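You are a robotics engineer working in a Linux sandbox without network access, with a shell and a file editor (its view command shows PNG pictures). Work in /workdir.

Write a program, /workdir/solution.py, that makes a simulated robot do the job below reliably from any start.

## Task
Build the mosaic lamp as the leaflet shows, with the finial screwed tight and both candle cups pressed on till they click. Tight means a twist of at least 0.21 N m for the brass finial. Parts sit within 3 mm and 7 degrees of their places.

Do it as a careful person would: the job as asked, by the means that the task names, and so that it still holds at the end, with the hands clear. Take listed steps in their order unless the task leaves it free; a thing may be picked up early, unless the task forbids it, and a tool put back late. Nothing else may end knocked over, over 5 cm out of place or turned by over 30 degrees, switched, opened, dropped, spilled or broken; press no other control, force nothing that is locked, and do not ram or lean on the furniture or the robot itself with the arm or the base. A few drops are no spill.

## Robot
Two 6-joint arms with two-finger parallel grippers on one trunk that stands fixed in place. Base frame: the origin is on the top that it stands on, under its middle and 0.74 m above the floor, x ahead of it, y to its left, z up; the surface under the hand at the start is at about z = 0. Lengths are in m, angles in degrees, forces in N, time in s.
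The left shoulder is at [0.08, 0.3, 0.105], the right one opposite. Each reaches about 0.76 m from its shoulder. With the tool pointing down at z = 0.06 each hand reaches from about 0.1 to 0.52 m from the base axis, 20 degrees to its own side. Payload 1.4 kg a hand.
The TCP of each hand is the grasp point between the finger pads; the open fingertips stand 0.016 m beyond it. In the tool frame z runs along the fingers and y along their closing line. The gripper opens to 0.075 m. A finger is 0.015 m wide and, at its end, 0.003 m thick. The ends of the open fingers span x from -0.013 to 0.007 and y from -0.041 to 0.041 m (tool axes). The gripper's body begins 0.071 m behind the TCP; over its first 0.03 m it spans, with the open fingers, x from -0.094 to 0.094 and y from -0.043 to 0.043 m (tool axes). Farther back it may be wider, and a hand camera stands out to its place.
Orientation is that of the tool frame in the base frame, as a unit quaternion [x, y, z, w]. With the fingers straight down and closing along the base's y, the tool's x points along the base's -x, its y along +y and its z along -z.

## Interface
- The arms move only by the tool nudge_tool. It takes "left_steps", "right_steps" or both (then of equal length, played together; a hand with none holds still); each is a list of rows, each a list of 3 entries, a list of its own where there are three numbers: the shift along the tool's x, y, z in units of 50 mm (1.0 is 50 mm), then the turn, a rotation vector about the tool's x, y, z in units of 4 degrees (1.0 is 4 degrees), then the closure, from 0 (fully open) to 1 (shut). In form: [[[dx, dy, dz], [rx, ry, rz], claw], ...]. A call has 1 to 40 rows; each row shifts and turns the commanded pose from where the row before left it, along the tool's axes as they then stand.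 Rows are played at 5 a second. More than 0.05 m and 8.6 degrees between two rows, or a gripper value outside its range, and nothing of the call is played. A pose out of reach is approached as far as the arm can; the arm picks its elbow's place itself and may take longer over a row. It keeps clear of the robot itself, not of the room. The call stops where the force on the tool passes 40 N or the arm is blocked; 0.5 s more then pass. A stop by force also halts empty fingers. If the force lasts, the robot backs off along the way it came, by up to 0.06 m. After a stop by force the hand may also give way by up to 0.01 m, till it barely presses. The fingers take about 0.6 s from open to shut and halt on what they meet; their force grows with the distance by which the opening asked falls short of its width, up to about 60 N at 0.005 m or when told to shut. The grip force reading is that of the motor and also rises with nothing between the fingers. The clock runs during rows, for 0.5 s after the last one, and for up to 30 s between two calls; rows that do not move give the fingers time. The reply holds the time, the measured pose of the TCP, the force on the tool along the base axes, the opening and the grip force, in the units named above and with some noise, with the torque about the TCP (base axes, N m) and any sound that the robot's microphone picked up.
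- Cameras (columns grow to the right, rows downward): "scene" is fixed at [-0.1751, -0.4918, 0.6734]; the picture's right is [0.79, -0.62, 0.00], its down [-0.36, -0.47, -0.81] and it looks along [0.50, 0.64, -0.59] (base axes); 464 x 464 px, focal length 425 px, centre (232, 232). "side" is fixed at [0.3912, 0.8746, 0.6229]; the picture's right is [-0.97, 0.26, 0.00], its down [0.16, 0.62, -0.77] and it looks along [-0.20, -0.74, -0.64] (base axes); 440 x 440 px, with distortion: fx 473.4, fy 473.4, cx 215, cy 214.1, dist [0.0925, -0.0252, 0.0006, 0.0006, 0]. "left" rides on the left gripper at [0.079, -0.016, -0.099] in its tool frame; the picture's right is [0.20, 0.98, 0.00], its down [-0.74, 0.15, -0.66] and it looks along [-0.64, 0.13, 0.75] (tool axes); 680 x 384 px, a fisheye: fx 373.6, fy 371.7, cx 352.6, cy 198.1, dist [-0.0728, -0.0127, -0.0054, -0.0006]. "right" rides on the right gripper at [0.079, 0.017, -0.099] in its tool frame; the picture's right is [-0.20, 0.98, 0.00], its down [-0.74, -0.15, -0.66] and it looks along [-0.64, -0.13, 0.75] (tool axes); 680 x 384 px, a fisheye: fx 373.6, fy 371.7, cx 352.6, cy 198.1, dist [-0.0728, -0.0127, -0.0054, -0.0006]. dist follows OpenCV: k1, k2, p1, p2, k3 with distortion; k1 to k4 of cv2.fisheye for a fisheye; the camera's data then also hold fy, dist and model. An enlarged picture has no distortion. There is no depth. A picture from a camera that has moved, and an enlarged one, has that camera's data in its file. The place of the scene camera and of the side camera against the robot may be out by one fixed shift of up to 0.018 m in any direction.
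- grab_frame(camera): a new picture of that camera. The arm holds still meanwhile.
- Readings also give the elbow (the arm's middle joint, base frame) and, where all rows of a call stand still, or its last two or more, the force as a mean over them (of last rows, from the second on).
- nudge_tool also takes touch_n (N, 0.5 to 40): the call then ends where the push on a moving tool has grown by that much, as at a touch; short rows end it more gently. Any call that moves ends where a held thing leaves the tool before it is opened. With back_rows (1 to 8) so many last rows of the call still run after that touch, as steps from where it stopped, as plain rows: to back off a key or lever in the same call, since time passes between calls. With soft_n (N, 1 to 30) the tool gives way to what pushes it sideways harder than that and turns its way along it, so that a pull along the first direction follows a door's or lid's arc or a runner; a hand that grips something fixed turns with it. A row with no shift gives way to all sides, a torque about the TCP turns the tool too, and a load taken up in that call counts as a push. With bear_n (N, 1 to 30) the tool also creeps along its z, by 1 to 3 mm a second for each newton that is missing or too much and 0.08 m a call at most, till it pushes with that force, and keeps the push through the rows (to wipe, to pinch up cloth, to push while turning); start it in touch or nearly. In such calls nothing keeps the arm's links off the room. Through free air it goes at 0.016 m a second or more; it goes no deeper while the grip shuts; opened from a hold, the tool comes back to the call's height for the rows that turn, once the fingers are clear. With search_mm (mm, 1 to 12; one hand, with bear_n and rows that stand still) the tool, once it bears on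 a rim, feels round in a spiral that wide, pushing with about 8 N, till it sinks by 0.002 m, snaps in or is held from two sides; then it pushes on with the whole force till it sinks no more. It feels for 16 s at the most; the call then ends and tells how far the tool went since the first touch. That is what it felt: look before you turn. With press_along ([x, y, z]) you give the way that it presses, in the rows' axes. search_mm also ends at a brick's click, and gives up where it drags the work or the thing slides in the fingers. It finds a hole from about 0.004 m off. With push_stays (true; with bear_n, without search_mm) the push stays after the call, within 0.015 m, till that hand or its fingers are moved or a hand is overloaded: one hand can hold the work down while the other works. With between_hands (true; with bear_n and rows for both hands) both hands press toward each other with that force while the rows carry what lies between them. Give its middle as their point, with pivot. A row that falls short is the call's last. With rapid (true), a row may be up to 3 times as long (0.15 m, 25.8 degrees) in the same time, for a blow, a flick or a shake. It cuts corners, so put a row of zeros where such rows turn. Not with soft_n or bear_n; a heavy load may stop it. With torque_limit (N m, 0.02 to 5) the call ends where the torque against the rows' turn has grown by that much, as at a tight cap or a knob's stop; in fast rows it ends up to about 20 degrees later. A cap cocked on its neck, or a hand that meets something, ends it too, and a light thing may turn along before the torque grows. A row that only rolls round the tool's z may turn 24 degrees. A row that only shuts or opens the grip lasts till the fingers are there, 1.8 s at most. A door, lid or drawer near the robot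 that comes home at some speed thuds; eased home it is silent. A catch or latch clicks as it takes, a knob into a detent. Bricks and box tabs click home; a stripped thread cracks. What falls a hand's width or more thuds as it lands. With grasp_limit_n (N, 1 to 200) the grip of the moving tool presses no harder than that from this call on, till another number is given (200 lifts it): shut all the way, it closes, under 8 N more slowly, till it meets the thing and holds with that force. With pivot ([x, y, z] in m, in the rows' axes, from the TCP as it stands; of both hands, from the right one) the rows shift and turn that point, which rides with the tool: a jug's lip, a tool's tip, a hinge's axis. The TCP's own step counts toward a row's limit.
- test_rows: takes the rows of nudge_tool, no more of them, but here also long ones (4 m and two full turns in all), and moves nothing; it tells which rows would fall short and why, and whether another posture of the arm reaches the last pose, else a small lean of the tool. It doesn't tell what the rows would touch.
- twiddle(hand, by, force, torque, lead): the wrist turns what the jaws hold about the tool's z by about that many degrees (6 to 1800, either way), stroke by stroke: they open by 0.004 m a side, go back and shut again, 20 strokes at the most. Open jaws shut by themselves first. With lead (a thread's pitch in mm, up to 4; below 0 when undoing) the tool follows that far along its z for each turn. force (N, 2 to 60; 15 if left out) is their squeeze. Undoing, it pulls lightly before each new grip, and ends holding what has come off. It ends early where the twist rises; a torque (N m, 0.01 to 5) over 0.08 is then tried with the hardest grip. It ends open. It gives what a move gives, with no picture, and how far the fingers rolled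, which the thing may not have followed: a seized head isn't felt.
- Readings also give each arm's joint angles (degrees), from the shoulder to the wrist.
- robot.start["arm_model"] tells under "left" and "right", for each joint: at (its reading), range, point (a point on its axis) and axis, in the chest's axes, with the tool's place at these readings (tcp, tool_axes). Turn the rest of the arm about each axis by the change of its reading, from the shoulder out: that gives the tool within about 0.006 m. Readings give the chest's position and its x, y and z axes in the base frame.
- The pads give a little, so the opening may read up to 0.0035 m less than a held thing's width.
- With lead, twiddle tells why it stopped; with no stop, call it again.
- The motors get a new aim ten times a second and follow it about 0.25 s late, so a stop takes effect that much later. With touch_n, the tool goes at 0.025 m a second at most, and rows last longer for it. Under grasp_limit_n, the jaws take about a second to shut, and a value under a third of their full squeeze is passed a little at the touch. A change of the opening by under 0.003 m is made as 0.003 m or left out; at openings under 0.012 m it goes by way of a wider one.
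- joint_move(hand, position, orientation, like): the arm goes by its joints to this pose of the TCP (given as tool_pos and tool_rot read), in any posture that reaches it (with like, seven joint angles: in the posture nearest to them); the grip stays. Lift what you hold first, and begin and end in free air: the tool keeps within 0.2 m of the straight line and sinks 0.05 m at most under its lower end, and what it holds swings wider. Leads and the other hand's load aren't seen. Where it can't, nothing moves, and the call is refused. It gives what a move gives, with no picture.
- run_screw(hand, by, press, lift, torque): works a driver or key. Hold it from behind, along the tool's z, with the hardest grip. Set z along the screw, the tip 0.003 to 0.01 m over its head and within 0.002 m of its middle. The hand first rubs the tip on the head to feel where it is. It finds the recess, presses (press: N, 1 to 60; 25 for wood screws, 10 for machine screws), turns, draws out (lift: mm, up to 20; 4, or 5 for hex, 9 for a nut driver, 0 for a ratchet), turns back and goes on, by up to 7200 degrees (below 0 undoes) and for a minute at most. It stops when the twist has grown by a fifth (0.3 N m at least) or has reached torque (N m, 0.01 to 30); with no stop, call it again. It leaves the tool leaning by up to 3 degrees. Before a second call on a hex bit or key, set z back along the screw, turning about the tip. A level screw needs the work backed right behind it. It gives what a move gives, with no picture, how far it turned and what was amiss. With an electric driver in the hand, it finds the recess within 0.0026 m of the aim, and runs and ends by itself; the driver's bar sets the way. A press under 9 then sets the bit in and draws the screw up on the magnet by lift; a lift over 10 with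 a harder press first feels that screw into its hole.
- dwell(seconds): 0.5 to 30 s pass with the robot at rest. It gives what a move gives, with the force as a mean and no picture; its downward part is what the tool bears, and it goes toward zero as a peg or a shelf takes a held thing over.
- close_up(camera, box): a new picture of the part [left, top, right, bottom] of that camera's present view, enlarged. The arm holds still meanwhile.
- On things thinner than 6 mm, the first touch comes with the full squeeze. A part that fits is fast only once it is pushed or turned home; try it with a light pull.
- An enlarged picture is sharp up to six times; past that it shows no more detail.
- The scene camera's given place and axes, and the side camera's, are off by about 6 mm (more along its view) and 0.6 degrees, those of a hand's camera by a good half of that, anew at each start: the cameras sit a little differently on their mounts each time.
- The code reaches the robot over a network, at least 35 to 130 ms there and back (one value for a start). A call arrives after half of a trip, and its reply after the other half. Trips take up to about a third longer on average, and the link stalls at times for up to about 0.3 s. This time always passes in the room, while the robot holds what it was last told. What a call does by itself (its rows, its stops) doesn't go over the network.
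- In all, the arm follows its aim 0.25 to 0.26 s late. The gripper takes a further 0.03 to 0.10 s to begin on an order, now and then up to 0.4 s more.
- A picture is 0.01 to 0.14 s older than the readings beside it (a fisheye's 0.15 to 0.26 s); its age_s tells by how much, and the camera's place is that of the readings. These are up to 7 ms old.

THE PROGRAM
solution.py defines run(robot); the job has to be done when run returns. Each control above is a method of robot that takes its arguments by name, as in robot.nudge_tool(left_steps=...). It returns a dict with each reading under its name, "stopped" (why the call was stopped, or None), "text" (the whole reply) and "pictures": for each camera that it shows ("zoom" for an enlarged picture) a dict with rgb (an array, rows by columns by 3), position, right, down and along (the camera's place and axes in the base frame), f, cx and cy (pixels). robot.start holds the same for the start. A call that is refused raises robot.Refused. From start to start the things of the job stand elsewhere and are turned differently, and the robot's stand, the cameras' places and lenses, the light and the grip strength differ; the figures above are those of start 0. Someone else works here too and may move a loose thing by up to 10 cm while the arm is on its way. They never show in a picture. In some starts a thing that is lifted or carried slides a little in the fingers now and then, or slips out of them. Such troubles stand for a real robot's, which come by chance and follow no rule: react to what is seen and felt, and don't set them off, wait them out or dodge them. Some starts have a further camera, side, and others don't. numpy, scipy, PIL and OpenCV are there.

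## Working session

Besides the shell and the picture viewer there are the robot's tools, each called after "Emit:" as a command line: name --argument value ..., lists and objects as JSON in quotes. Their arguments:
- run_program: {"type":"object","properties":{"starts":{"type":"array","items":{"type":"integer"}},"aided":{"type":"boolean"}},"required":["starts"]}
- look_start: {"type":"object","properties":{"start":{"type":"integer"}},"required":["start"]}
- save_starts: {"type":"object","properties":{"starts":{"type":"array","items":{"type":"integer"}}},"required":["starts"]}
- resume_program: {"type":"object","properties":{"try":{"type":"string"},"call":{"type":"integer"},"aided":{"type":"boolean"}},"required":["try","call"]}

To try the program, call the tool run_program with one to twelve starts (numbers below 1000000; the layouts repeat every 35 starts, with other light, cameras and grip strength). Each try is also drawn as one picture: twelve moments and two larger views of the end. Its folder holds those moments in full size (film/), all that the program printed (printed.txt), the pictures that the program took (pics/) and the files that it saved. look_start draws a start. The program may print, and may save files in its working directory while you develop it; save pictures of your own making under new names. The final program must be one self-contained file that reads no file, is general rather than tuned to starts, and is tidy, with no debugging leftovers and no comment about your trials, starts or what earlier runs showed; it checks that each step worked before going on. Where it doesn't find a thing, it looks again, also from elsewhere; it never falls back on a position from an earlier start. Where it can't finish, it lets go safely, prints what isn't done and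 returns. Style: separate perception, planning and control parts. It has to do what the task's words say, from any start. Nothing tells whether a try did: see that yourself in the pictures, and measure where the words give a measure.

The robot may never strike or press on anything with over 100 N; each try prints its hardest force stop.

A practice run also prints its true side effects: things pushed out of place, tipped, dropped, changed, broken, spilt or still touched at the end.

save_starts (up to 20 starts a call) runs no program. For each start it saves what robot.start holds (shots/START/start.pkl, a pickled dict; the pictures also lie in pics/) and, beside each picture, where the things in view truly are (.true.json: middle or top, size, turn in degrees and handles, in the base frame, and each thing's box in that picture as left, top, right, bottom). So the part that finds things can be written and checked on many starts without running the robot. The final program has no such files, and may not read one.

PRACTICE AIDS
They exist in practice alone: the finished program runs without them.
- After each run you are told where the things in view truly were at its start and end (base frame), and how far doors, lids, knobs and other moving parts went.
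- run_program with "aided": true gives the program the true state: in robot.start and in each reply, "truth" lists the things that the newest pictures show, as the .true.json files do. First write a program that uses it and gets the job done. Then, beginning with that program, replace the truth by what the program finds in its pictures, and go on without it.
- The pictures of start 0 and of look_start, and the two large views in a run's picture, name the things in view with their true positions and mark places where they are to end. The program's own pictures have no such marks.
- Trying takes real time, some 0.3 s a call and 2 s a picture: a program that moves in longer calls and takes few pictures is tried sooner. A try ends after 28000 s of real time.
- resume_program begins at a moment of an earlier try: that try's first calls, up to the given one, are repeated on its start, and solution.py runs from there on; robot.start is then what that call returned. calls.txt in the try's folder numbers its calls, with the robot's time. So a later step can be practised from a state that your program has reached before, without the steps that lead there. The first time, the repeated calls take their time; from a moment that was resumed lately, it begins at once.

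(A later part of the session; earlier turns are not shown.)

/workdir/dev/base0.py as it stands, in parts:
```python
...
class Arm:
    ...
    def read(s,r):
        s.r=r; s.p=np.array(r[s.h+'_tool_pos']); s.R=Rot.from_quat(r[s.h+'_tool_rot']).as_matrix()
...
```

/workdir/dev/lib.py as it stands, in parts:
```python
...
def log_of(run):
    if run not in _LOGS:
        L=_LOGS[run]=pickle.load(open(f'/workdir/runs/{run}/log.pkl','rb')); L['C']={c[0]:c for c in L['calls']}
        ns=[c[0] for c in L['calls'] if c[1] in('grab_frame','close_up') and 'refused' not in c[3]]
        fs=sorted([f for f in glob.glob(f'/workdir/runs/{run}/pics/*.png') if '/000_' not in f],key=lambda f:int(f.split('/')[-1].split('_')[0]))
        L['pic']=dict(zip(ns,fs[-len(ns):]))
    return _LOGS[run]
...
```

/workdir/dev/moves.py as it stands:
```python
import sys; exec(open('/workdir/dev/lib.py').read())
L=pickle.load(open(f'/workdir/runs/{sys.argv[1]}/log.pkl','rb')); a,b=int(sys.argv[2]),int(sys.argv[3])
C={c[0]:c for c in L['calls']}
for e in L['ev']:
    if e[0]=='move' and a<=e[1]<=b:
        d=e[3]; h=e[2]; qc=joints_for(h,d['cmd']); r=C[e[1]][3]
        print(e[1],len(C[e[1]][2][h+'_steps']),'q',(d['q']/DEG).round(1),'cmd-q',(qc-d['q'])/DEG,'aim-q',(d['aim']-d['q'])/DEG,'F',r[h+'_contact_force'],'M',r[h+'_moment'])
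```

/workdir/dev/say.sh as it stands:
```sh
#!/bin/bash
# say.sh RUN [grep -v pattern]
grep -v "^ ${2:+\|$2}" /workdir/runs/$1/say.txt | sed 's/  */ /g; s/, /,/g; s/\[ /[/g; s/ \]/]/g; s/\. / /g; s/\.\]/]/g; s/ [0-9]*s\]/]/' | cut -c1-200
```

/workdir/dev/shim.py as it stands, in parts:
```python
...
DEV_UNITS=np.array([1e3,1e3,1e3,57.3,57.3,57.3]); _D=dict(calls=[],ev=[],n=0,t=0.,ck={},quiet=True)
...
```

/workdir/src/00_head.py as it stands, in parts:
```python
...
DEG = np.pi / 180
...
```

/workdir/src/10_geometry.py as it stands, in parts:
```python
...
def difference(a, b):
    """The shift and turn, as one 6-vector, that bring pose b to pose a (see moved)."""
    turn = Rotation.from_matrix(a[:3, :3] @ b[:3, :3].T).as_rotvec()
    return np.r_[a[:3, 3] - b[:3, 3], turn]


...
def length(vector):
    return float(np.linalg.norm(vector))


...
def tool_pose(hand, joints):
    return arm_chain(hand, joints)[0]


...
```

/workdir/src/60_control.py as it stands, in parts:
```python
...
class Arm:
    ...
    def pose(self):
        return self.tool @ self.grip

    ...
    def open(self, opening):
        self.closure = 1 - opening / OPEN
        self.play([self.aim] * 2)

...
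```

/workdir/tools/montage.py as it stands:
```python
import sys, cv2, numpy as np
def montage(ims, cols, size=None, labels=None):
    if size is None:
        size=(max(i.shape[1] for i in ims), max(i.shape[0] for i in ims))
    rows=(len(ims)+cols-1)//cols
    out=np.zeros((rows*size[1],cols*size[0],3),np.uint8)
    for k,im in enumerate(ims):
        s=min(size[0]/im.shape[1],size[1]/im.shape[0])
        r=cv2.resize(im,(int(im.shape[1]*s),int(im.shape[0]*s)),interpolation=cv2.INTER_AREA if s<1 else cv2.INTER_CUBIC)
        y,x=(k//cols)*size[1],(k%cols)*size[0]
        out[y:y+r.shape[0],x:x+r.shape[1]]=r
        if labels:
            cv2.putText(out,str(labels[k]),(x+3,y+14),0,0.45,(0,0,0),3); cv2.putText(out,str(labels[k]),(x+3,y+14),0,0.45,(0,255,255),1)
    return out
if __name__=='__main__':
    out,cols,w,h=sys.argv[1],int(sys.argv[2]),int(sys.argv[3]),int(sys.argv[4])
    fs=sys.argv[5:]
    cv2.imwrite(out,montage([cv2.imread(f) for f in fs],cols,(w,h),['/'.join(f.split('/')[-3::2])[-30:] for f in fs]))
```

View /tmp/a.png

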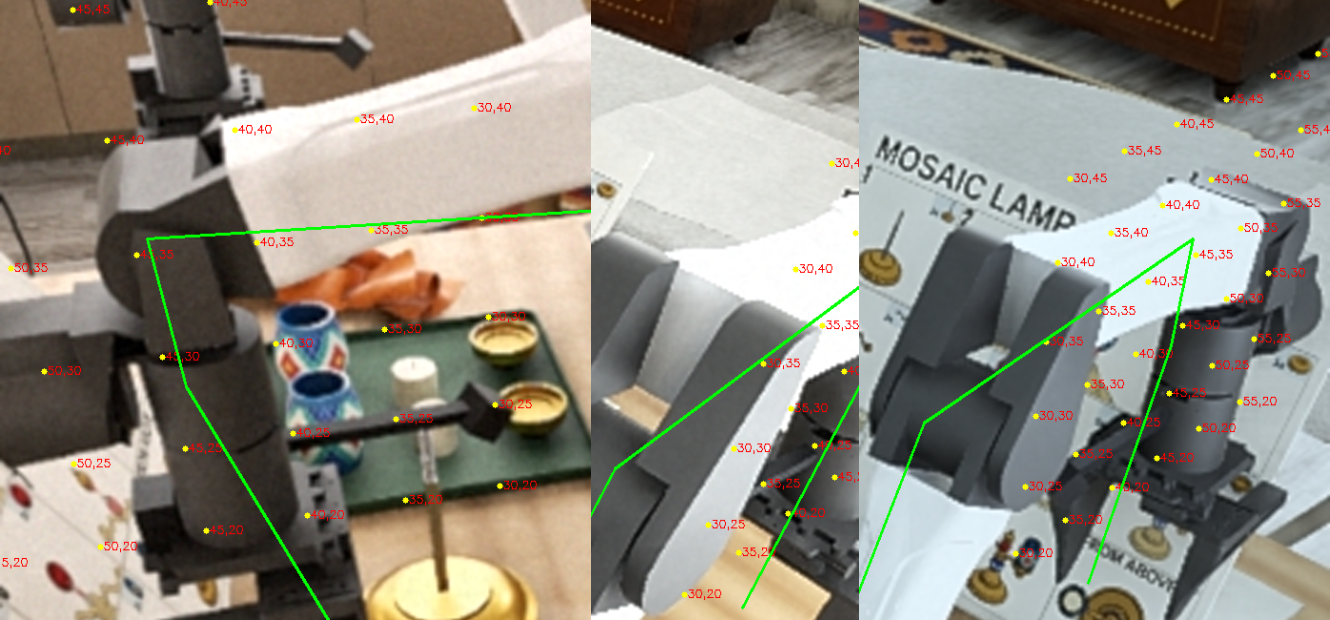

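```bash
cd /workdir && python3 dev/moves.py 015_start19 254 318 | cut -c1-150 | awk 'NR<9 || NR>58'; for s in 11 13 15 18 21 24 25 28; do dev/say.sh 015_start$s | grep turned | awk 'NR==1||NR==8||NR==15' | cut -d' ' -f4-8 | tr '\n' '|'; echo; done; python3 - <<'E'
exec(open('dev/lib.py').read())
L=log_of('015_start19'); np.set_printoptions(precision=4)
for n in (300,302):
    print(np.array([r[0]+r[1] for r in L['C'][n][2]['left_steps']])[[0,1,2,10,-1]]); print(L['C'][n][3]['text'][-300:])
print([c[3] for c in L['calls'] if c[1]=='test_rows'][0].keys())
L=log_of('015_start15'); print([c[3]['text'] for c in L['calls'] if c[1]=='test_rows' and 222<c[0]<227])
E
```

```text
254 3 q [-23.6   3.   -1.4 -15.9   1.9   0.9] cmd-q [-0.44 -0.33 -0.06 -0.59  0.56  0.16] aim-q [-0.11 -0.07 -0.05 -0.13  0.16  0.11] F [-0.4, -0.4, -
255 5 q [-23.7   2.6   0.5 -17.6   2.2   0.9] cmd-q [-0.41 -0.39  0.32 -0.91  0.32  0.18] aim-q [-0.03 -0.09  0.35 -0.39 -0.16  0.1 ] F [-0.6, 0.0, 1.
256 10 q [-25.1   7.2  -5.1  -5.9  16.9  65. ] cmd-q [-0.41  0.42 -0.41  0.2   0.94  2.14] aim-q [-0.02  0.12 -0.15  0.51  0.39  1.64] F [-1.8, 1.5, -
257 3 q [-25.3   7.4  -5.3  -5.6  17.1  65.4] cmd-q [-0.25  0.03 -0.37 -0.07  0.82  1.7 ] aim-q [ 0.14 -0.07  0.06  0.22  0.19  1.23] F [1.1, 0.9, -0.
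258 20 q [-21.4   7.3  -5.   -4.8 -15.7 -75. ] cmd-q [-0.34  0.59 -0.42  0.13  0.15 -0.25] aim-q [-0.25  0.09 -0.34  0.43 -0.11 -0.31] F [-1.3, -0.4, 
259 2 q [-21.5   7.5  -5.7  -4.3 -15.7 -75.2] cmd-q [-0.25  0.04 -0.06 -0.36  0.09 -0.02] aim-q [-0.16 -0.06  0.38 -0.08 -0.1  -0.1 ] F [-0.4, 0.1, -0
260 20 q [-24.8   6.9  -4.7  -6.4  17.2  66.5] cmd-q [-0.77  0.52 -0.83  0.65  0.71  0.59] aim-q [-0.38  0.42 -0.39  0.93  0.08  0.11] F [-1.7, 2.1, -
261 3 q [-25.    7.   -4.8  -6.1  17.6  66.7] cmd-q [-0.55  0.41 -0.7   0.34  0.33  0.41] aim-q [-0.16  0.3  -0.26  0.63 -0.3  -0.07] F [-0.4, -0.4, -
312 20 q [-23.4   5.8  -2.3  -8.8  17.6  64.5] cmd-q [-2.18  1.29 -1.5   1.53  0.33  2.58] aim-q [-1.79  1.19 -1.06  1.81 -0.29  2.11] F [-2.5, 1.6, -
313 3 q [-23.5   6.2  -2.6  -9.2  18.   65. ] cmd-q [-2.04  0.97 -1.15  1.96 -0.05  2.08] aim-q [-1.66  0.87 -0.71  2.24 -0.67  1.6 ] F [-0.7, 0.7, -0
314 20 q [-20.8   6.9  -3.2  -7.  -20.7 -76.5] cmd-q [-0.94  0.75 -0.31  0.7   5.2   1.25] aim-q [-0.85  0.25 -0.23  1.    4.93  1.19] F [-2.7, -5.5, 
315 2 q [-19.6   6.9  -3.3  -6.3 -16.1 -77.1] cmd-q [-2.1   0.3  -0.6   0.01  0.55  1.89] aim-q [-2.01  0.2  -0.16  0.29  0.36  1.81] F [-0.9, -0.6, -
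316 20 q [-23.3   6.   -2.2  -9.   17.8  64.8] cmd-q [-2.24  1.11 -1.46  1.6   0.15  2.32] aim-q [-1.85  1.01 -1.02  1.89 -0.48  1.84] F [-1.8, 0.8, -
317 3 q [-23.3   6.4  -2.5  -9.3  17.7  65. ] cmd-q [-2.26  0.75 -1.08  1.92  0.2   2.12] aim-q [-1.87  0.65 -0.65  2.21 -0.43  1.64] F [-1.4, 0.5, -0
318 20 q [-20.7   6.8  -2.7  -7.4 -20.7 -76.4] cmd-q [-1.04  0.84 -0.68  0.99  5.23  1.16] aim-q [-0.96  0.34 -0.6   1.29  4.97  1.1 ] F [-2.3, -6.2, 
7.199 [1.4 0 6.9] 0.03|3.554 [-2.2 1.6 5.4] 0.04|0 [-5.1 -4.3 3.2] -0.07|
7.992 [1 0.7 7.5] 0.04|4.197 [3.7 -0.4 5.4] 0.07|0.7944 [6.8 -1.7 -0.3] 0.03|
6.58 [1 -1.8 4.8] 0.04|2.084 [0.1 -0.3 1.8] 0.05|
7.693 [-1.2 1.3 7.3] 0.05|3.833 [-0.5 0.8 5.8] 0.03|0.06528 [-0.1 0.7 2.6] -0.06|
7.688 [0.9 0.3 7.5] 0.04|3.954 [0.4 0.6 2.7] 0.07|0.3083 [1.1 1.8 -2.6] -0.04|
8.612 [-0.5 0.5 6.8] 0.01|3.954 [1.7 -0.5 2.5] 0.06|0.3083 [4.9 6.3 -2.1] -0.02|
7.387 [0.6 0.5 6.3] 0.07|3.498 [0.7 0.3 4.9] 0.03|
7.453 [1.3 0.5 6.7] 0.04|3.686 [-1.3 1.5 5.8] 0.08|0 [1.5 -2 5.8] -0.12|
[[ 0.0249 -0.0214  0.0005 -0.6145  0.1072 -1.7507]
 [-0.0065 -0.0081  0.0032 -0.5235  0.019  -1.663 ]
 [-0.0077 -0.0101  0.0032 -0.5221  0.0187 -1.6577]
 [ 0.0003 -0.0045 -0.0017 -0.5265  0.0283 -1.6695]
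 [ 0.0006 -0.0047 -0.0024 -0.5193  0.0164 -1.6517]]
ng: 0.075
right_finger_force: 0.1
right_joint angles: [-25.0, -24.9, 0.0, 100.1, 84.9, 90.0, -0.5]
right_elbow: [-0.0228, -0.261, 0.3451]
left joints allow a turn about the tool's z of: [190.0, -50.0]
chest position: [0.0, -0.0, 0.1051]
chest axes: [[1.0, 0.0, 0.0], [0.0, 1.0, 0.0], [0.0, 0.0, 1.0]]
[[ 0.057   0.0256  0.0561  0.4725  0.1706  1.7701]
 [-0.0063  0.0121  0.0058  0.5059 -0.0134  1.6428]
 [-0.0071  0.0136  0.006   0.5067 -0.0125  1.639 ]
 [ 0.0009  0.0049 -0.      0.5273  0.004   1.6721]
 [-0.0046  0.0083 -0.0012  0.5167 -0.0255  1.6859]]
ng: 0.075
right_finger_force: 0.0
right_joint angles: [-25.0, -24.9, 0.0, 100.1, 84.9, 90.0, -0.5]
right_elbow: [-0.0228, -0.261, 0.3451]
left joints allow a turn about the tool's z of: [40.0, -210.0]
chest position: [0.0, -0.0, 0.1051]
chest axes: [[1.0, 0.0, 0.0], [0.0, 1.0, 0.0], [0.0, 0.0, 1.0]]
dict_keys(['stopped', 'text', 'every row is in reach', 'truth', 'pictures'])
["left hand would fall short: row 5, 6, 7 (row 5: the arm would meet the robot's body; short by 0.02 m and 0.0 degrees; no clear posture reaches the last pose from here; it does with the tool turned by [-5.0, 13.0, 5.0] degrees about the base axes)", "left hand would fall short: row 5, 6, 7 (row 5: the arm would meet the robot's body; short by 0.02 m and 0.0 degrees; no clear posture reaches the last pose from here; it does with the tool turned by [-2.0, 14.0, 5.0] degrees about the base axes)", "left hand would fall short: row 5, 6, 7 (row 5: the arm would meet the robot's body; short by 0.016 m and 0.0 degrees; no clear posture reaches the last pose from here; it does with the tool turned by [-7.0, 12.0, 5.0] degrees about the base axes)"]
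```

```bash
cd /workdir && head -c 1500 runs/015_start19/calls.txt; echo; sed -n 300p runs/015_start19/calls.txt | cut -c1-500; cat > dev/t_round.py <<'E'
exec(open('dev/lib.py').read())
def play(T,rows,f):
    for r in rows: T=T@pose(f(np.array(r[0]),0)*.05,f(np.array(r[1]),1)*4*DEG)
    return T
H={'r2':lambda v,k:v.round(2),'r3':lambda v,k:v.round(3),'r1':lambda v,k:v.round(1),'mm':lambda v,k:(v*50).round()/50 if k==0 else v,'.1mm':lambda v,k:(v*500).round()/500 if k==0 else v,'dead.01':lambda v,k:v*(length(v)>.01) if k==0 else v,'dead.02':lambda v,k:v*(length(v)>.02) if k==0 else v}
X={k:[] for k in H}; Y=[]
for s in (11,13,15,16,18,19,21,24,25,28):
    L=log_of(f'015_start{s}'); M={e[1]:e for e in L['ev'] if e[0]=='move'}
    ns=[e[1] for e in L['ev'] if e[0]=='say' and 'turned True' in e[2]][:11]; h=M[ns[0]][2]
    a,b=ns[1]+2,ns[-1]+2
    if a not in M or b not in M: continue
    rows=[r for n in range(a+1,b+1) for r in L['C'][n][2][h+'_steps']]
    err=lambda n: difference(tool_pose(h,M[n][3]['q']),M[n][3]['cmd'])
    y=(err(b)-err(a))*DEV_UNITS; print(s,y,*[(k,(difference(play(M[a][3]['cmd'],rows,f),M[b][3]['cmd'])*DEV_UNITS)[:3].round(1)) for k,f in H.items() if k in('r2','r3','mm')])
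E
python3 dev/t_round.py | sed 's/array//g'
```

```text
1 1.6 s dwell
2 4.4 s nudge_tool
3 7.4 s nudge_tool
4 8.2 s nudge_tool
5 8.3 s grab_frame
6 9.8 s close_up
7 10.1 s close_up
8 10.4 s close_up
9 10.6 s close_up
10 10.9 s close_up
11 11.1 s close_up
12 11.4 s close_up
13 12.2 s close_up
14 12.9 s close_up
15 13.3 s close_up
16 17.9 s nudge_tool
17 18.7 s nudge_tool
18 18.8 s grab_frame
19 20.3 s close_up
20 20.9 s close_up
21 21.1 s close_up
22 21.4 s close_up
23 24.7 s nudge_tool
24 25.5 s nudge_tool
25 25.6 s grab_frame
26 26.9 s close_up
27 27.1 s close_up
28 27.4 s close_up
29 28.2 s close_up
30 28.7 s close_up
31 31.5 s nudge_tool
32 32.3 s nudge_tool
33 32.4 s grab_frame
34 33.8 s close_up
35 34.4 s close_up
36 40.1 s nudge_tool
37 41.0 s nudge_tool
38 41.0 s grab_frame
39 42.0 s close_up
40 42.4 s close_up
41 46.3 s nudge_tool
42 47.1 s nudge_tool
43 47.2 s grab_frame
44 48.5 s close_up
45 49.0 s close_up
46 50.7 s nudge_tool
47 51.5 s nudge_tool
48 52.3 s nudge_tool
49 52.3 s grab_frame
50 57.5 s nudge_tool
51 60.5 s nudge_tool
52 61.3 s nudge_tool
53 61.4 s grab_frame
54 67.8 s nudge_tool
55 68.6 s nudge_tool
56 68.7 s grab_frame
57 73.8 s nudge_tool
58 74.6 s nudge_tool
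59 74.7 s grab_frame
60 79.7 s nudge_tool
61 80.5 s nudge_tool
62 80.6 s grab_frame
63 87.0 s nudge_tool
64 87.8 s nudge_tool
65 88.6 s nudge_tool
66 88.7 s grab_frame
67 90.1 s close_up
68 90.6 s close_up
69 94.6 s nudge_tool
70 95.4 s nudge_tool
71 95.5 s grab_frame
72 98.7 s nudge_tool
73 99.5 s nudge_tool
74 99.6 s grab_frame
75 101.6 s close_up

300 542.7 s nudge_tool
11 [ 0.51 -5.01  1.01 -0.1   0.39 -0.08] ('r2', ([  2.2,  -1.7, -15. ])) ('r3', ([1.2, 1.2, 0.3])) ('mm', ([ 4.5,  0.6, 14.7]))
13 [ 0.93  7.39  0.12  0.44 -0.44  0.27] ('r2', ([ 0.7, -3.2, -4.7])) ('r3', ([ 0.3, -1.1, -2.9])) ('mm', ([-36.4, -16.3,  10.1]))
15 [-0.54  1.52 -0.09  0.79 -0.32 -0.23] ('r2', ([ 4.7,  7.9, 15.7])) ('r3', ([ 0.1, -0.2, -0.5])) ('mm', ([-9.8,  9.2, -2.5]))
16 [-4.79  6.25  0.89 -0.21 -0.26  0.39] ('r2', ([-3.6,  0.1,  4.5])) ('r3', ([-0.9, -2.1, -1.4])) ('mm', ([-14.4, -25.2,  -4.1]))
18 [ 1.16  1.7   0.19 -0.12 -0.24 -0.01] ('r2', ([1.5, 0.6, 7.8])) ('r3', ([-0.3, -0.1, -0.1])) ('mm', ([-39.4, -28.5,   5.6]))
19 [ 3.34  5.72  0.46  0.16 -0.7   0.17] ('r2', ([13.4, 42.8, -4.9])) ('r3', ([ 0. , -0.3, -1.3])) ('mm', ([-21.9,  13.7,   5.4]))
21 [-0.63 -0.58 -1.11 -0.08 -0.02  0.04] ('r2', ([ 19.5, -20.1,   7.7])) ('r3', ([-0.9,  1.4,  0.5])) ('mm', ([-41.4,  -8.3,   9.8]))
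24 [-5.47  0.74 -2.48 -0.19  0.33 -0.02] ('r2', ([ 4.3, -2.8,  7.5])) ('r3', ([ 1.1,  0.5, -0.3])) ('mm', ([-28.3, -30.2,  -4.3]))
25 [-0.67 -1.16  1.9  -0.3   0.28 -0.16] ('r2', ([18.1,  6.9,  2.4])) ('r3', ([ 0.1, -0.6,  0.6])) ('mm', ([-2.3, -1.5, -4.1]))
28 [-1.83 -3.6   2.84 -0.25 -0.7   0.08] ('r2', ([ 10.6, -11.5,   0.1])) ('r3', ([0.6, 0.5, 0.8])) ('mm', ([-21.8, -28.3,   4. ]))
```

```bash
cd /workdir && wc -l src/* && cat src/00_head* src/10_geometry*
```

```text
   24 src/00_head.py
  134 src/10_geometry.py
  139 src/20_shapes.py
   74 src/21_parts.py
  180 src/30_vision.py
   68 src/31_search.py
  146 src/35_map.py
  239 src/38_scene.py
  302 src/50_plan.py
  185 src/60_control.py
  155 src/65_skills.py
  397 src/80_job.py
 2043 total
"""Builds the mosaic lamp of the leaflet with a two-armed robot.

The hand cameras find every part by fitting its outline.  The same fits calibrate the
arms, so that the true place of the fingers, of what they hold and of the lamp is known
to a fraction of a millimetre.  Each step is checked before the next one begins.

Parts of this file: geometry, perception, planning, control, the job.
Lengths are in metres and angles in radians, unless a name or a comment says otherwise.
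"""
from dataclasses import dataclass, field
from itertools import chain, islice, product

import cv2
import numpy as np
from scipy.linalg import block_diag
from scipy.spatial import ConvexHull
from scipy.spatial.transform import Rotation

MM = 0.001
DEG = np.pi / 180
UP = np.array([0.0, 0.0, 1.0])
HANDS = ("left", "right")


# ======================================================================================
# Geometry: poses and the arms' kinematics
# ======================================================================================

def pose(position=(0, 0, 0), turn=None):
    """A 4 x 4 pose from a position and a rotation vector or matrix."""
    result = np.eye(4)
    result[:3, 3] = position
    if turn is not None:
        turn = np.asarray(turn, float)
        result[:3, :3] = turn if turn.ndim == 2 else cv2.Rodrigues(turn)[0]
    return result


def inverse(frame):
    return pose(-frame[:3, :3].T @ frame[:3, 3], frame[:3, :3].T)


def apply(frame, points):
    return np.asarray(points) @ frame[:3, :3].T + frame[:3, 3]


def moved(frame, shift, turn=(0, 0, 0)):
    """The pose shifted, and turned about its own origin, along its parent's axes."""
    return pose(frame[:3, 3] + shift, pose(turn=turn)[:3, :3] @ frame[:3, :3])


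def difference(a, b):
    """The shift and turn, as one 6-vector, that bring pose b to pose a (see moved)."""
    turn = Rotation.from_matrix(a[:3, :3] @ b[:3, :3].T).as_rotvec()
    return np.r_[a[:3, 3] - b[:3, 3], turn]


def unit(vectors):
    return vectors / np.maximum(np.linalg.norm(vectors, axis=-1, keepdims=True), 1e-12)


def length(vector):
    return float(np.linalg.norm(vector))


def turn_between(a, b):
    """The shortest rotation vector that turns direction a into direction b."""
    axis = np.cross(a, b)
    return unit(axis) * np.arctan2(length(axis), np.dot(a, b))


def tilt_of(frame):
    return float(np.arccos(np.clip(frame[2, 2], -1, 1)))


def yaw_of(frame):
    return float(np.arctan2(frame[1, 0], frame[0, 0]))


def wrap(angle, period=2 * np.pi):
    return (angle + period / 2) % period - period / 2


def covariance(shift, turn):
    return np.diag([shift] * 3 + [turn] * 3) ** 2


def lever(arm):
    """Maps a shift and turn about one point to the same motion about a point `arm` away."""
    result = np.eye(6)
    result[:3, 3:] = np.cross(arm, np.eye(3))
    return result


# Joint angles count from: upper arm upright, forearm ahead, fingers down.  Each link is
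# the way to a joint from the one before, and that joint's axis.
ARM_BASE = {"left": np.array([0.06, 0.3, 0.105]), "right": np.array([0.06, -0.3, 0.105])}
LINKS = (((0, 0, 0), 2), ((0.02, 0, 0), 1), ((0, 0, 0.264), 1), ((0.245, 0, 0.06), 1),
         ((0, 0, -0.074), 0), ((0, 0, 0), 2))
FLANGE = pose((-0.044, 0, -0.1663), np.diag([-1.0, 1.0, -1.0]))
JOINT_LOW = np.array([-148, -88, -88, -178, -88, -118]) * DEG
JOINT_HIGH = np.array([148, 118, 85, -2, 88, 118]) * DEG


def arm_chain(hand, joints):
    """The tool's pose, and a point on each joint's axis with that axis."""
    frame, points, axes = pose(ARM_BASE[hand]), [], []
    for angle, (way, axis) in zip(joints, LINKS):
        frame = frame @ pose(way, np.eye(3)[axis] * angle)
        points.append(frame[:3, 3])
        axes.append(frame[:3, axis])
    return frame @ FLANGE, np.array(points), np.array(axes)


def tool_pose(hand, joints):
    return arm_chain(hand, joints)[0]


def jacobian(hand, joints):
    """The tool's shift and turn for each joint's turn (6 x 6)."""
    tool, points, axes = arm_chain(hand, joints)
    return np.vstack([np.cross(axes, tool[:3, 3] - points).T, axes.T])


def weight_levers(hand, joints):
    """The lever with which the hand's weight turns each joint."""
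    tool, points, axes = arm_chain(hand, joints)
    return -np.cross(axes, apply(tool, (-0.04, 0, -0.085)) - points)[:, 2]


def joints_for(hand, tool):
    """The elbow-up joint angles for a tool pose, or None if it is too far away."""
    wrist = tool @ inverse(FLANGE)
    x, y, z = wrist[:3, 3] - ARM_BASE[hand]
    swing = np.arctan2(y, x)
    rest = pose(turn=-swing * UP)[:3, :3] @ wrist[:3, :3]
    pitch = np.arctan2(rest[0, 2], rest[2, 2])
    upper, fore, drop = (length(LINKS[i][0]) for i in (2, 3, 4))
    out = np.hypot(x, y) - LINKS[1][0][0] + drop * np.sin(pitch)
    up = z + drop * np.cos(pitch)
    reach = np.hypot(out, up)
    if not 0.05 < reach < upper + fore - 0.002:
        return None
    shoulder = np.arctan2(out, up) - np.arccos(
        (upper ** 2 + reach ** 2 - fore ** 2) / (2 * upper * reach))
    forearm = np.arctan2(LINKS[3][0][2], LINKS[3][0][0]) - np.arctan2(
        up - upper * np.cos(shoulder), out - upper * np.sin(shoulder))
    return np.array([swing, shoulder, forearm - shoulder, pitch - forearm,
                     -np.arcsin(np.clip(rest[1, 2], -1, 1)), np.arctan2(rest[1, 0], rest[1, 1])])


def joint_room(joints, least_elbow=-np.pi):
    """How far the joint nearest to its end is from it; below 0 if out of reach."""
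    if joints is None:
        return -np.pi
    return float(min(*(joints - JOINT_LOW), *(JOINT_HIGH - joints), joints[2] - least_elbow))
```

```bash
cd /workdir && cat src/50_plan*
```

```text
# ======================================================================================
# Planning: what goes where, how it is held, and the way there
# ======================================================================================

@dataclass(frozen=True)
class Hold:
    """How a kind of part is held, in mm above its bottom, and how hard, in N."""
    width: float
    pinch: float      # where the pads touch it
    tips: float       # how low the fingertips go
    force: float


HOLDS = {"bell": Hold(56, 5.5, 1.5, 30), "blue bead": Hold(42, 17, 7, 25),
         "collar": Hold(34, 6, 1.5, 25), "bracket": Hold(27, 8, 2, 40),
         "red bead": Hold(31, 12, 4, 25), "finial": Hold(28, 11, 2.5, 22),
         "cup": Hold(56, 21, 12, 40), "candle": Hold(36, 23, 14, 12),
         "shade": Hold(58, 34, 24, 12)}


@dataclass(frozen=True)
class Step:
    """A step of the leaflet.  Its part goes on the base part, in whose frame (mm) its bottom
    first meets the base at height `entry` and comes to rest at height `seat`."""
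    part: int
    base: int
    entry: float
    seat: float
    x: float = 0.0

    @property
    def rise(self):
        return (self.entry - self.seat) * MM

    @property
    def hover(self):
        """How far over its seat the part is held for the camera to see both it and the base."""
        return self.rise + (0.015 if KINDS[self.base] == "foot" else 0.027)


KINDS = ("foot", "bell", "blue bead", "collar", "bracket", "red bead", "finial",
         "cup", "cup", "candle", "candle", "shade", "shade")
STEPS = (Step(1, 0, 159, 29), Step(2, 0, 159, 61), Step(3, 0, 159, 95), Step(4, 0, 159, 107),
         Step(5, 0, 159, 123), Step(6, 0, 159, 147),
         Step(7, 4, 21.5, 12, -PEG_X), Step(8, 4, 21.5, 12, PEG_X),
         Step(9, 7, 20, 16), Step(10, 8, 20, 16), Step(11, 7, 48, 20), Step(12, 8, 48, 20))

# Postures of the left arm, in degrees; the right arm mirrors them.
SURVEY = ((-50, -10, 0, -5, 10, 0), (-65, -40, 30, -15, 20, -110), (-20, -35, 25, -15, 30, -105),
          (35, 10, -20, -10, 20, -110), (-35, 5, -10, -20, -30, 95), (45, -25, 10, -10, -10, 105),
          (45, -30, 20, -25, -25, 110))
PARKED = (25, -25, 10, -5, 0, 0)
ELBOW_BENT = -52 * DEG            # planned poses stay this far from a stretched arm
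PICK_HOVER, SET_HOVER = 0.055, 0.025
CLOSE_VIEW, WIDE_VIEW = 0.085, 0.17               # how far the TCP is from what is looked at
TILTS = np.arange(-35, 36, 5) * DEG
PRESSING_TILTS = np.array([11, 14, 17]) * DEG     # these put the wrist right above the part
HEADINGS = np.arange(-180, 180, 10) * DEG
SIDES = unit(np.array([side for side in product((-1.0, 0, 1), repeat=3) if any(side)]))


def posture(hand, degrees):
    mirror = 1 if hand == "left" else -1
    return np.array(degrees) * DEG * [mirror, 1, 1, 1, mirror, mirror]


def tilts_for(kind):
    return PRESSING_TILTS if kind in ("finial", "cup") else TILTS


def clear_opening(kind):
    return min(HOLDS[kind].width * MM + 0.014, OPEN)


def leaning(tilt, heading):
    """The axes of a tool that points down.  With tilt above 0 its camera is low."""
    return Rotation.from_euler("yz", [np.pi - tilt, heading]).as_matrix()


def grasp(kind, tilt, heading):
    """The tool's pose in an upright part's frame."""
    hold, turn = HOLDS[kind], leaning(tilt, heading)
    pad_x = -2.0 if tilt < 0 else 0.0
    corner = (7 + pad_x) * abs(np.sin(tilt))
    pad = np.array([pad_x, 0, 16 - (hold.pinch - hold.tips - corner) / np.cos(tilt)])
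    return pose((UP * hold.pinch - turn @ pad) * MM, turn)


def beside_fingertips(tool, opening):
    """Points on a level arc at each fingertip."""
    tips, across = apply(tool, UP * 16 * MM), tool[:3, 1] * (opening / 2 + 2 * MM)
    return np.array([tips + side * apply(pose(turn=UP * angle), across)
                     for side in (-1, 1) for angle in np.arange(-30, 31, 10) * DEG])


class Body:
    """The room that a hand takes up, with what it carries: convex pieces in the tool's frame."""

    def __init__(self, opening, load=None):
        half = opening / 2 / MM
        levels = ((16, 3), (3, 5), (-12, 7.3), (-30, 15), (-49, 23), (-60, 23))
        pieces = [[(x, side * (half + y), z) for z, thick in pair
                   for x in (7.5, 0.82 * z - 20.5) for y in (0, thick)]
                  for pair in zip(levels, levels[1:]) for side in (-1, 1)]
        pieces += [list(product(*box)) for box in (
            ((-94, 9), (-half - 34, half + 34), (-58, -78)), ((-94, 4), (-45, 45), (-78, -110)),
            ((-80, -8), (-36, 36), (-110, -200)), ((-10, 75), (-22, 22), (-108, -128)),
            ((68, 102), (-34, 34), (-90, -128)))]
        pieces = [np.array(piece) * MM for piece in pieces]
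        self.bulk = np.vstack(pieces[6:])
        if load is not None:
            pieces.append(load)
        self.corners = np.vstack(pieces)
        self.bounds = np.array([(piece @ SIDES.T).max(0) for piece in pieces])

    def distances(self, tool, points):
        """How far the fingertips, and all the rest, are from the nearest point."""
        local = apply(inverse(tool), points)
        local = local[((local > self.corners.min(0) - 0.04) & (local < self.corners.max(0) + 0.04)).all(1)]
        gaps = ((local @ SIDES.T)[:, None] - self.bounds).max(2).min(0, initial=0.04)
        return gaps[:4].min(), gaps[4:].min()


def solid_points(kind, with_core):
    """Points that fill out a part, in its frame; its core is the round body that is grasped."""
    points = SHAPES[kind].hull
    if kind == "foot":
        extra = product((-4, 4), (-4, 4), range(30, 160, 6))
    elif kind == "bracket":
        extra = [(side * x, y, np.interp(x, (22, 33, 42, 58), (12, 24, 24, 10)))
                 for side in (-1, 1) for x in range(14, 68, 4) for y in (-4, 4)]
    else:
        extra = [(0, 0, SHAPES[kind].height / MM)]
    points = np.vstack([points, np.array(list(extra)) * MM])
    if not with_core:
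        points = points[np.hypot(*points[:, :2].T) > SHAPES[kind].solids[0].radius + 3 * MM]
    return points[np.unique((points / (4 * MM)).round(), axis=0, return_index=True)[1]]


class Room:
    """What a hand has to keep clear of: the parts, the robot's own bases and mast, and
    whatever else may stand on the table beyond the parts, like the leaflet behind the lamp."""

    def __init__(self, scene, to_grasp=None):
        self.estimate = scene.estimate
        ring = np.array([(np.cos(a), np.sin(a), 0) for a in np.arange(0, 360, 20) * DEG])
        left, right = (apply(self.estimate.base(hand), ARM_BASE[hand]) * [1, 1, 0] for hand in HANDS)
        posts = [centre + radius * ring + UP * z
                 for centre, radius, height in ((left, 0.06, 0.16), (right, 0.06, 0.16),
                                                ((left + right) / 2 - [0.06, 0, 0], 0.04, 0.5))
                 for z in np.arange(0, height, 0.025)]
        parts = [apply(scene.place(part), solid_points(part.kind, with_core=part is not to_grasp))
                 for part in scene.known()]
        self.points = np.vstack(posts + parts + scene.obstacles)
        self.outward = ring
        self.border = (np.reshape(scene.work_area, (-1, 3)) @ ring.T).max(0, initial=-1)

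    def contains(self, point):
        """Whether a point lies among the parts or close by them."""
        return (self.outward @ point < self.border + 0.04).all()

    def clearances(self, body, tool):
        bulk = apply(tool, body.bulk)
        beyond = bulk @ self.outward.T - self.border - 0.065
        ground = np.maximum(np.clip(1.4 * beyond.max(1), 0.014, 0.12),
                            np.clip(1.4 * beyond[:, 0], 0, 0.28) * (self.border[0] > 0))
        tips, rest = body.distances(tool, self.points)
        return tips, min(rest, (bulk[:, 2] - ground).min())

    def ease(self, hand, tool, lifts, body):
        """How well a hand can work straight above a pose; below 0 it can't, near 1 is best."""
        poses = [moved(tool, UP * lift) for lift in lifts]
        slack = min(joint_room(self.estimate.joints(hand, at), ELBOW_BENT) for at in poses) / DEG - 1
        if slack < 0:
            return -1.0
        tips, rest = np.min([self.clearances(body, at) for at in poses], axis=0) / MM - (0.5, 2)
        if min(tips, rest) < 0:
            return -1.0
        return slack / (slack + 2) * tips / (tips + 1) * rest / (rest + 2)

    def raised(self, hand, joints, height):
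        """The joints with the TCP raised to this height, leaning outward as far as that takes."""
        tool = tool_pose(hand, joints)
        tool[2, 3] = max(tool[2, 3], height)
        for _ in range(12):
            found = joints_for(hand, tool)
            if found is None:
                return joints
            excess = found[3] - max(JOINT_HIGH[3] - 2 * DEG, joints[3])
            if excess < 0.05 * DEG:
                break
            tool = moved(tool, 0, -0.7 * excess * arm_chain(hand, found)[2][3])
        return np.clip(found, JOINT_LOW + DEG, JOINT_HIGH - DEG)

    def route(self, hand, start, goal, body):
        """Joint waypoints up, across and down, no higher than is needed to pass clear."""
        def gap(joints):
            return min(self.clearances(body, self.estimate.tool(hand, joints)))

        wanted, best = min(0.03, gap(start) - 2 * MM, gap(goal) - 2 * MM), None
        low, high = (tool_pose(hand, end)[2, 3] for end in (start, goal))
        for height in max(low, high) + np.arange(0, 0.25, 0.025):
            up, down = ([self.raised(hand, end, z) for z in np.linspace(level, height, 5)]
                        for end, level in ((start, low), (goal, high)))
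            across = np.linspace(up[-1], down[-1], 25)
            needed = np.interp(np.arange(25), (0, 5, 19, 24), (wanted, 0.03, 0.03, wanted))
            spare = min(gap(joints) - need for joints, need in zip(across, needed))
            if best is None or spare > best[0]:
                best = spare, up + down[::-1]
            if spare >= 0:
                break
        return best[1]


@dataclass
class Plan:
    hand: str
    pick: np.ndarray      # the tool's pose when it takes the part
    place: np.ndarray     # and when the part is seated
    ease: float


def plan_transfers(room, kind, tilts, source, lift, target, rise):
    """The ways to lift a part off its source and to bring it down from `rise` above its
    target, with one of these tilts, the easiest first."""
    body, shape, plans = Body(clear_opening(kind)), SHAPES[kind], []
    for hand, tilt in product(HANDS, tilts):
        grasps = [grasp(kind, tilt, heading) for heading in HEADINGS]
        picks = np.array([room.ease(hand, source @ g, (0, lift), body) for g in grasps])
        if picks.max() < 0:
            continue
        places = np.array([room.ease(hand, target @ g, np.linspace(rise, 0, 3), body)
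                           for g in grasps])
        ease = np.outer(picks.clip(0), places.clip(0)) / (1 + 8 * (tilt - 12 * DEG) ** 2)
        if kind == "finial":
            ease *= min((places > 0.1).sum() / 18, 1)
        if shape.turn_period:
            ease[abs(wrap(np.subtract.outer(HEADINGS, HEADINGS), shape.turn_period)) > DEG] = 0
        for i, j in enumerate(ease.argmax(1)):
            if ease[i, j] > 0:
                plans.append(Plan(hand, source @ grasps[i], target @ grasps[j], ease[i, j]))
                plans[-1].dbg = (hand, round(tilt / DEG), round(picks[i], 2), round(places[j], 2))  #DEV
    return sorted(plans, key=lambda plan: -plan.ease)


def plan_setting_down(room, hand, kind, grip, spots):
    """The spots on which a hand can set down what it holds, the easiest first; each is
    given as the part's pose there."""
    body, choices = Body(clear_opening(kind), apply(grip, SHAPES[kind].hull)), []
    for spot in spots:
        turned = [moved(spot, 0, UP * yaw)
                  for yaw in np.arange(0, 2 * np.pi, SHAPES[kind].turn_period or 10 * DEG)]
        eases = [room.ease(hand, at @ inverse(grip), (2 * MM, SET_HOVER), body) for at in turned]
        choices.append((max(eases), turned[np.argmax(eases)]))
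    return [at for ease, at in sorted(choices, key=lambda choice: -choice[0]) if ease > 0]


def plan_views(room, point, distance):
    """Hands and tool poses that look at a point from different sides, the easiest first."""
    body, views = Body(OPEN), []
    for hand, tilt, heading in product(HANDS, (0, 15 * DEG, 30 * DEG), HEADINGS[::2]):
        tool = pose(point, leaning(tilt, heading)) @ pose((0.4 * distance - 0.044, 0, -distance))
        ease = room.ease(hand, tool, (0, -0.015), body) * (1 if tilt else 0.5)
        views.append((ease, heading, hand, tool))
    taken = []
    for ease, heading, hand, tool in sorted(views, key=lambda view: -view[0]):
        if ease > 0.1 and all(abs(wrap(heading - other)) > 30 * DEG for other in taken):
            taken.append(heading)
            yield hand, tool


def plan_search(room, first_hand, last_seen):
    """Hands and postures that look the table over: first where a part was last seen, then
    all round, and then at one spot after the other from several sides."""
    def looking_at(spot):
        for hand, tool in islice(plan_views(room, spot, WIDE_VIEW), 3):
            yield hand, room.estimate.joints(hand, tool)

    if last_seen is not None:
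        yield from looking_at(last_seen * [1, 1, 0])
    for hand, degrees in product(sorted(HANDS, key=lambda hand: hand != first_hand), SURVEY):
        joints = posture(hand, np.add(degrees, (8, 0, 0, 0, 0, 0)))
        if min(room.clearances(Body(OPEN), room.estimate.tool(hand, joints))) > 0.01:
            yield hand, joints
    for y, x in product(np.arange(-0.56, 0.57, 0.14), np.arange(0.1, 0.6, 0.12)):
        if room.contains((x, y, 0)):
            yield from looking_at(np.array([x, y, 0]))


def turning_range(room, hand, target, grip, rise, opening):
    """The least and the greatest yaw to which a hand can turn a part that it holds at target."""
    def limit(way):
        for yaw in way * np.arange(0, 240, 5) * DEG:
            tool = moved(target, 0, UP * (yaw + way * 5 * DEG)) @ inverse(grip)
            if room.ease(hand, tool, (0, rise), body) < 0.1:
                break
        return yaw

    body = Body(opening)
    return limit(-1), limit(1)
```

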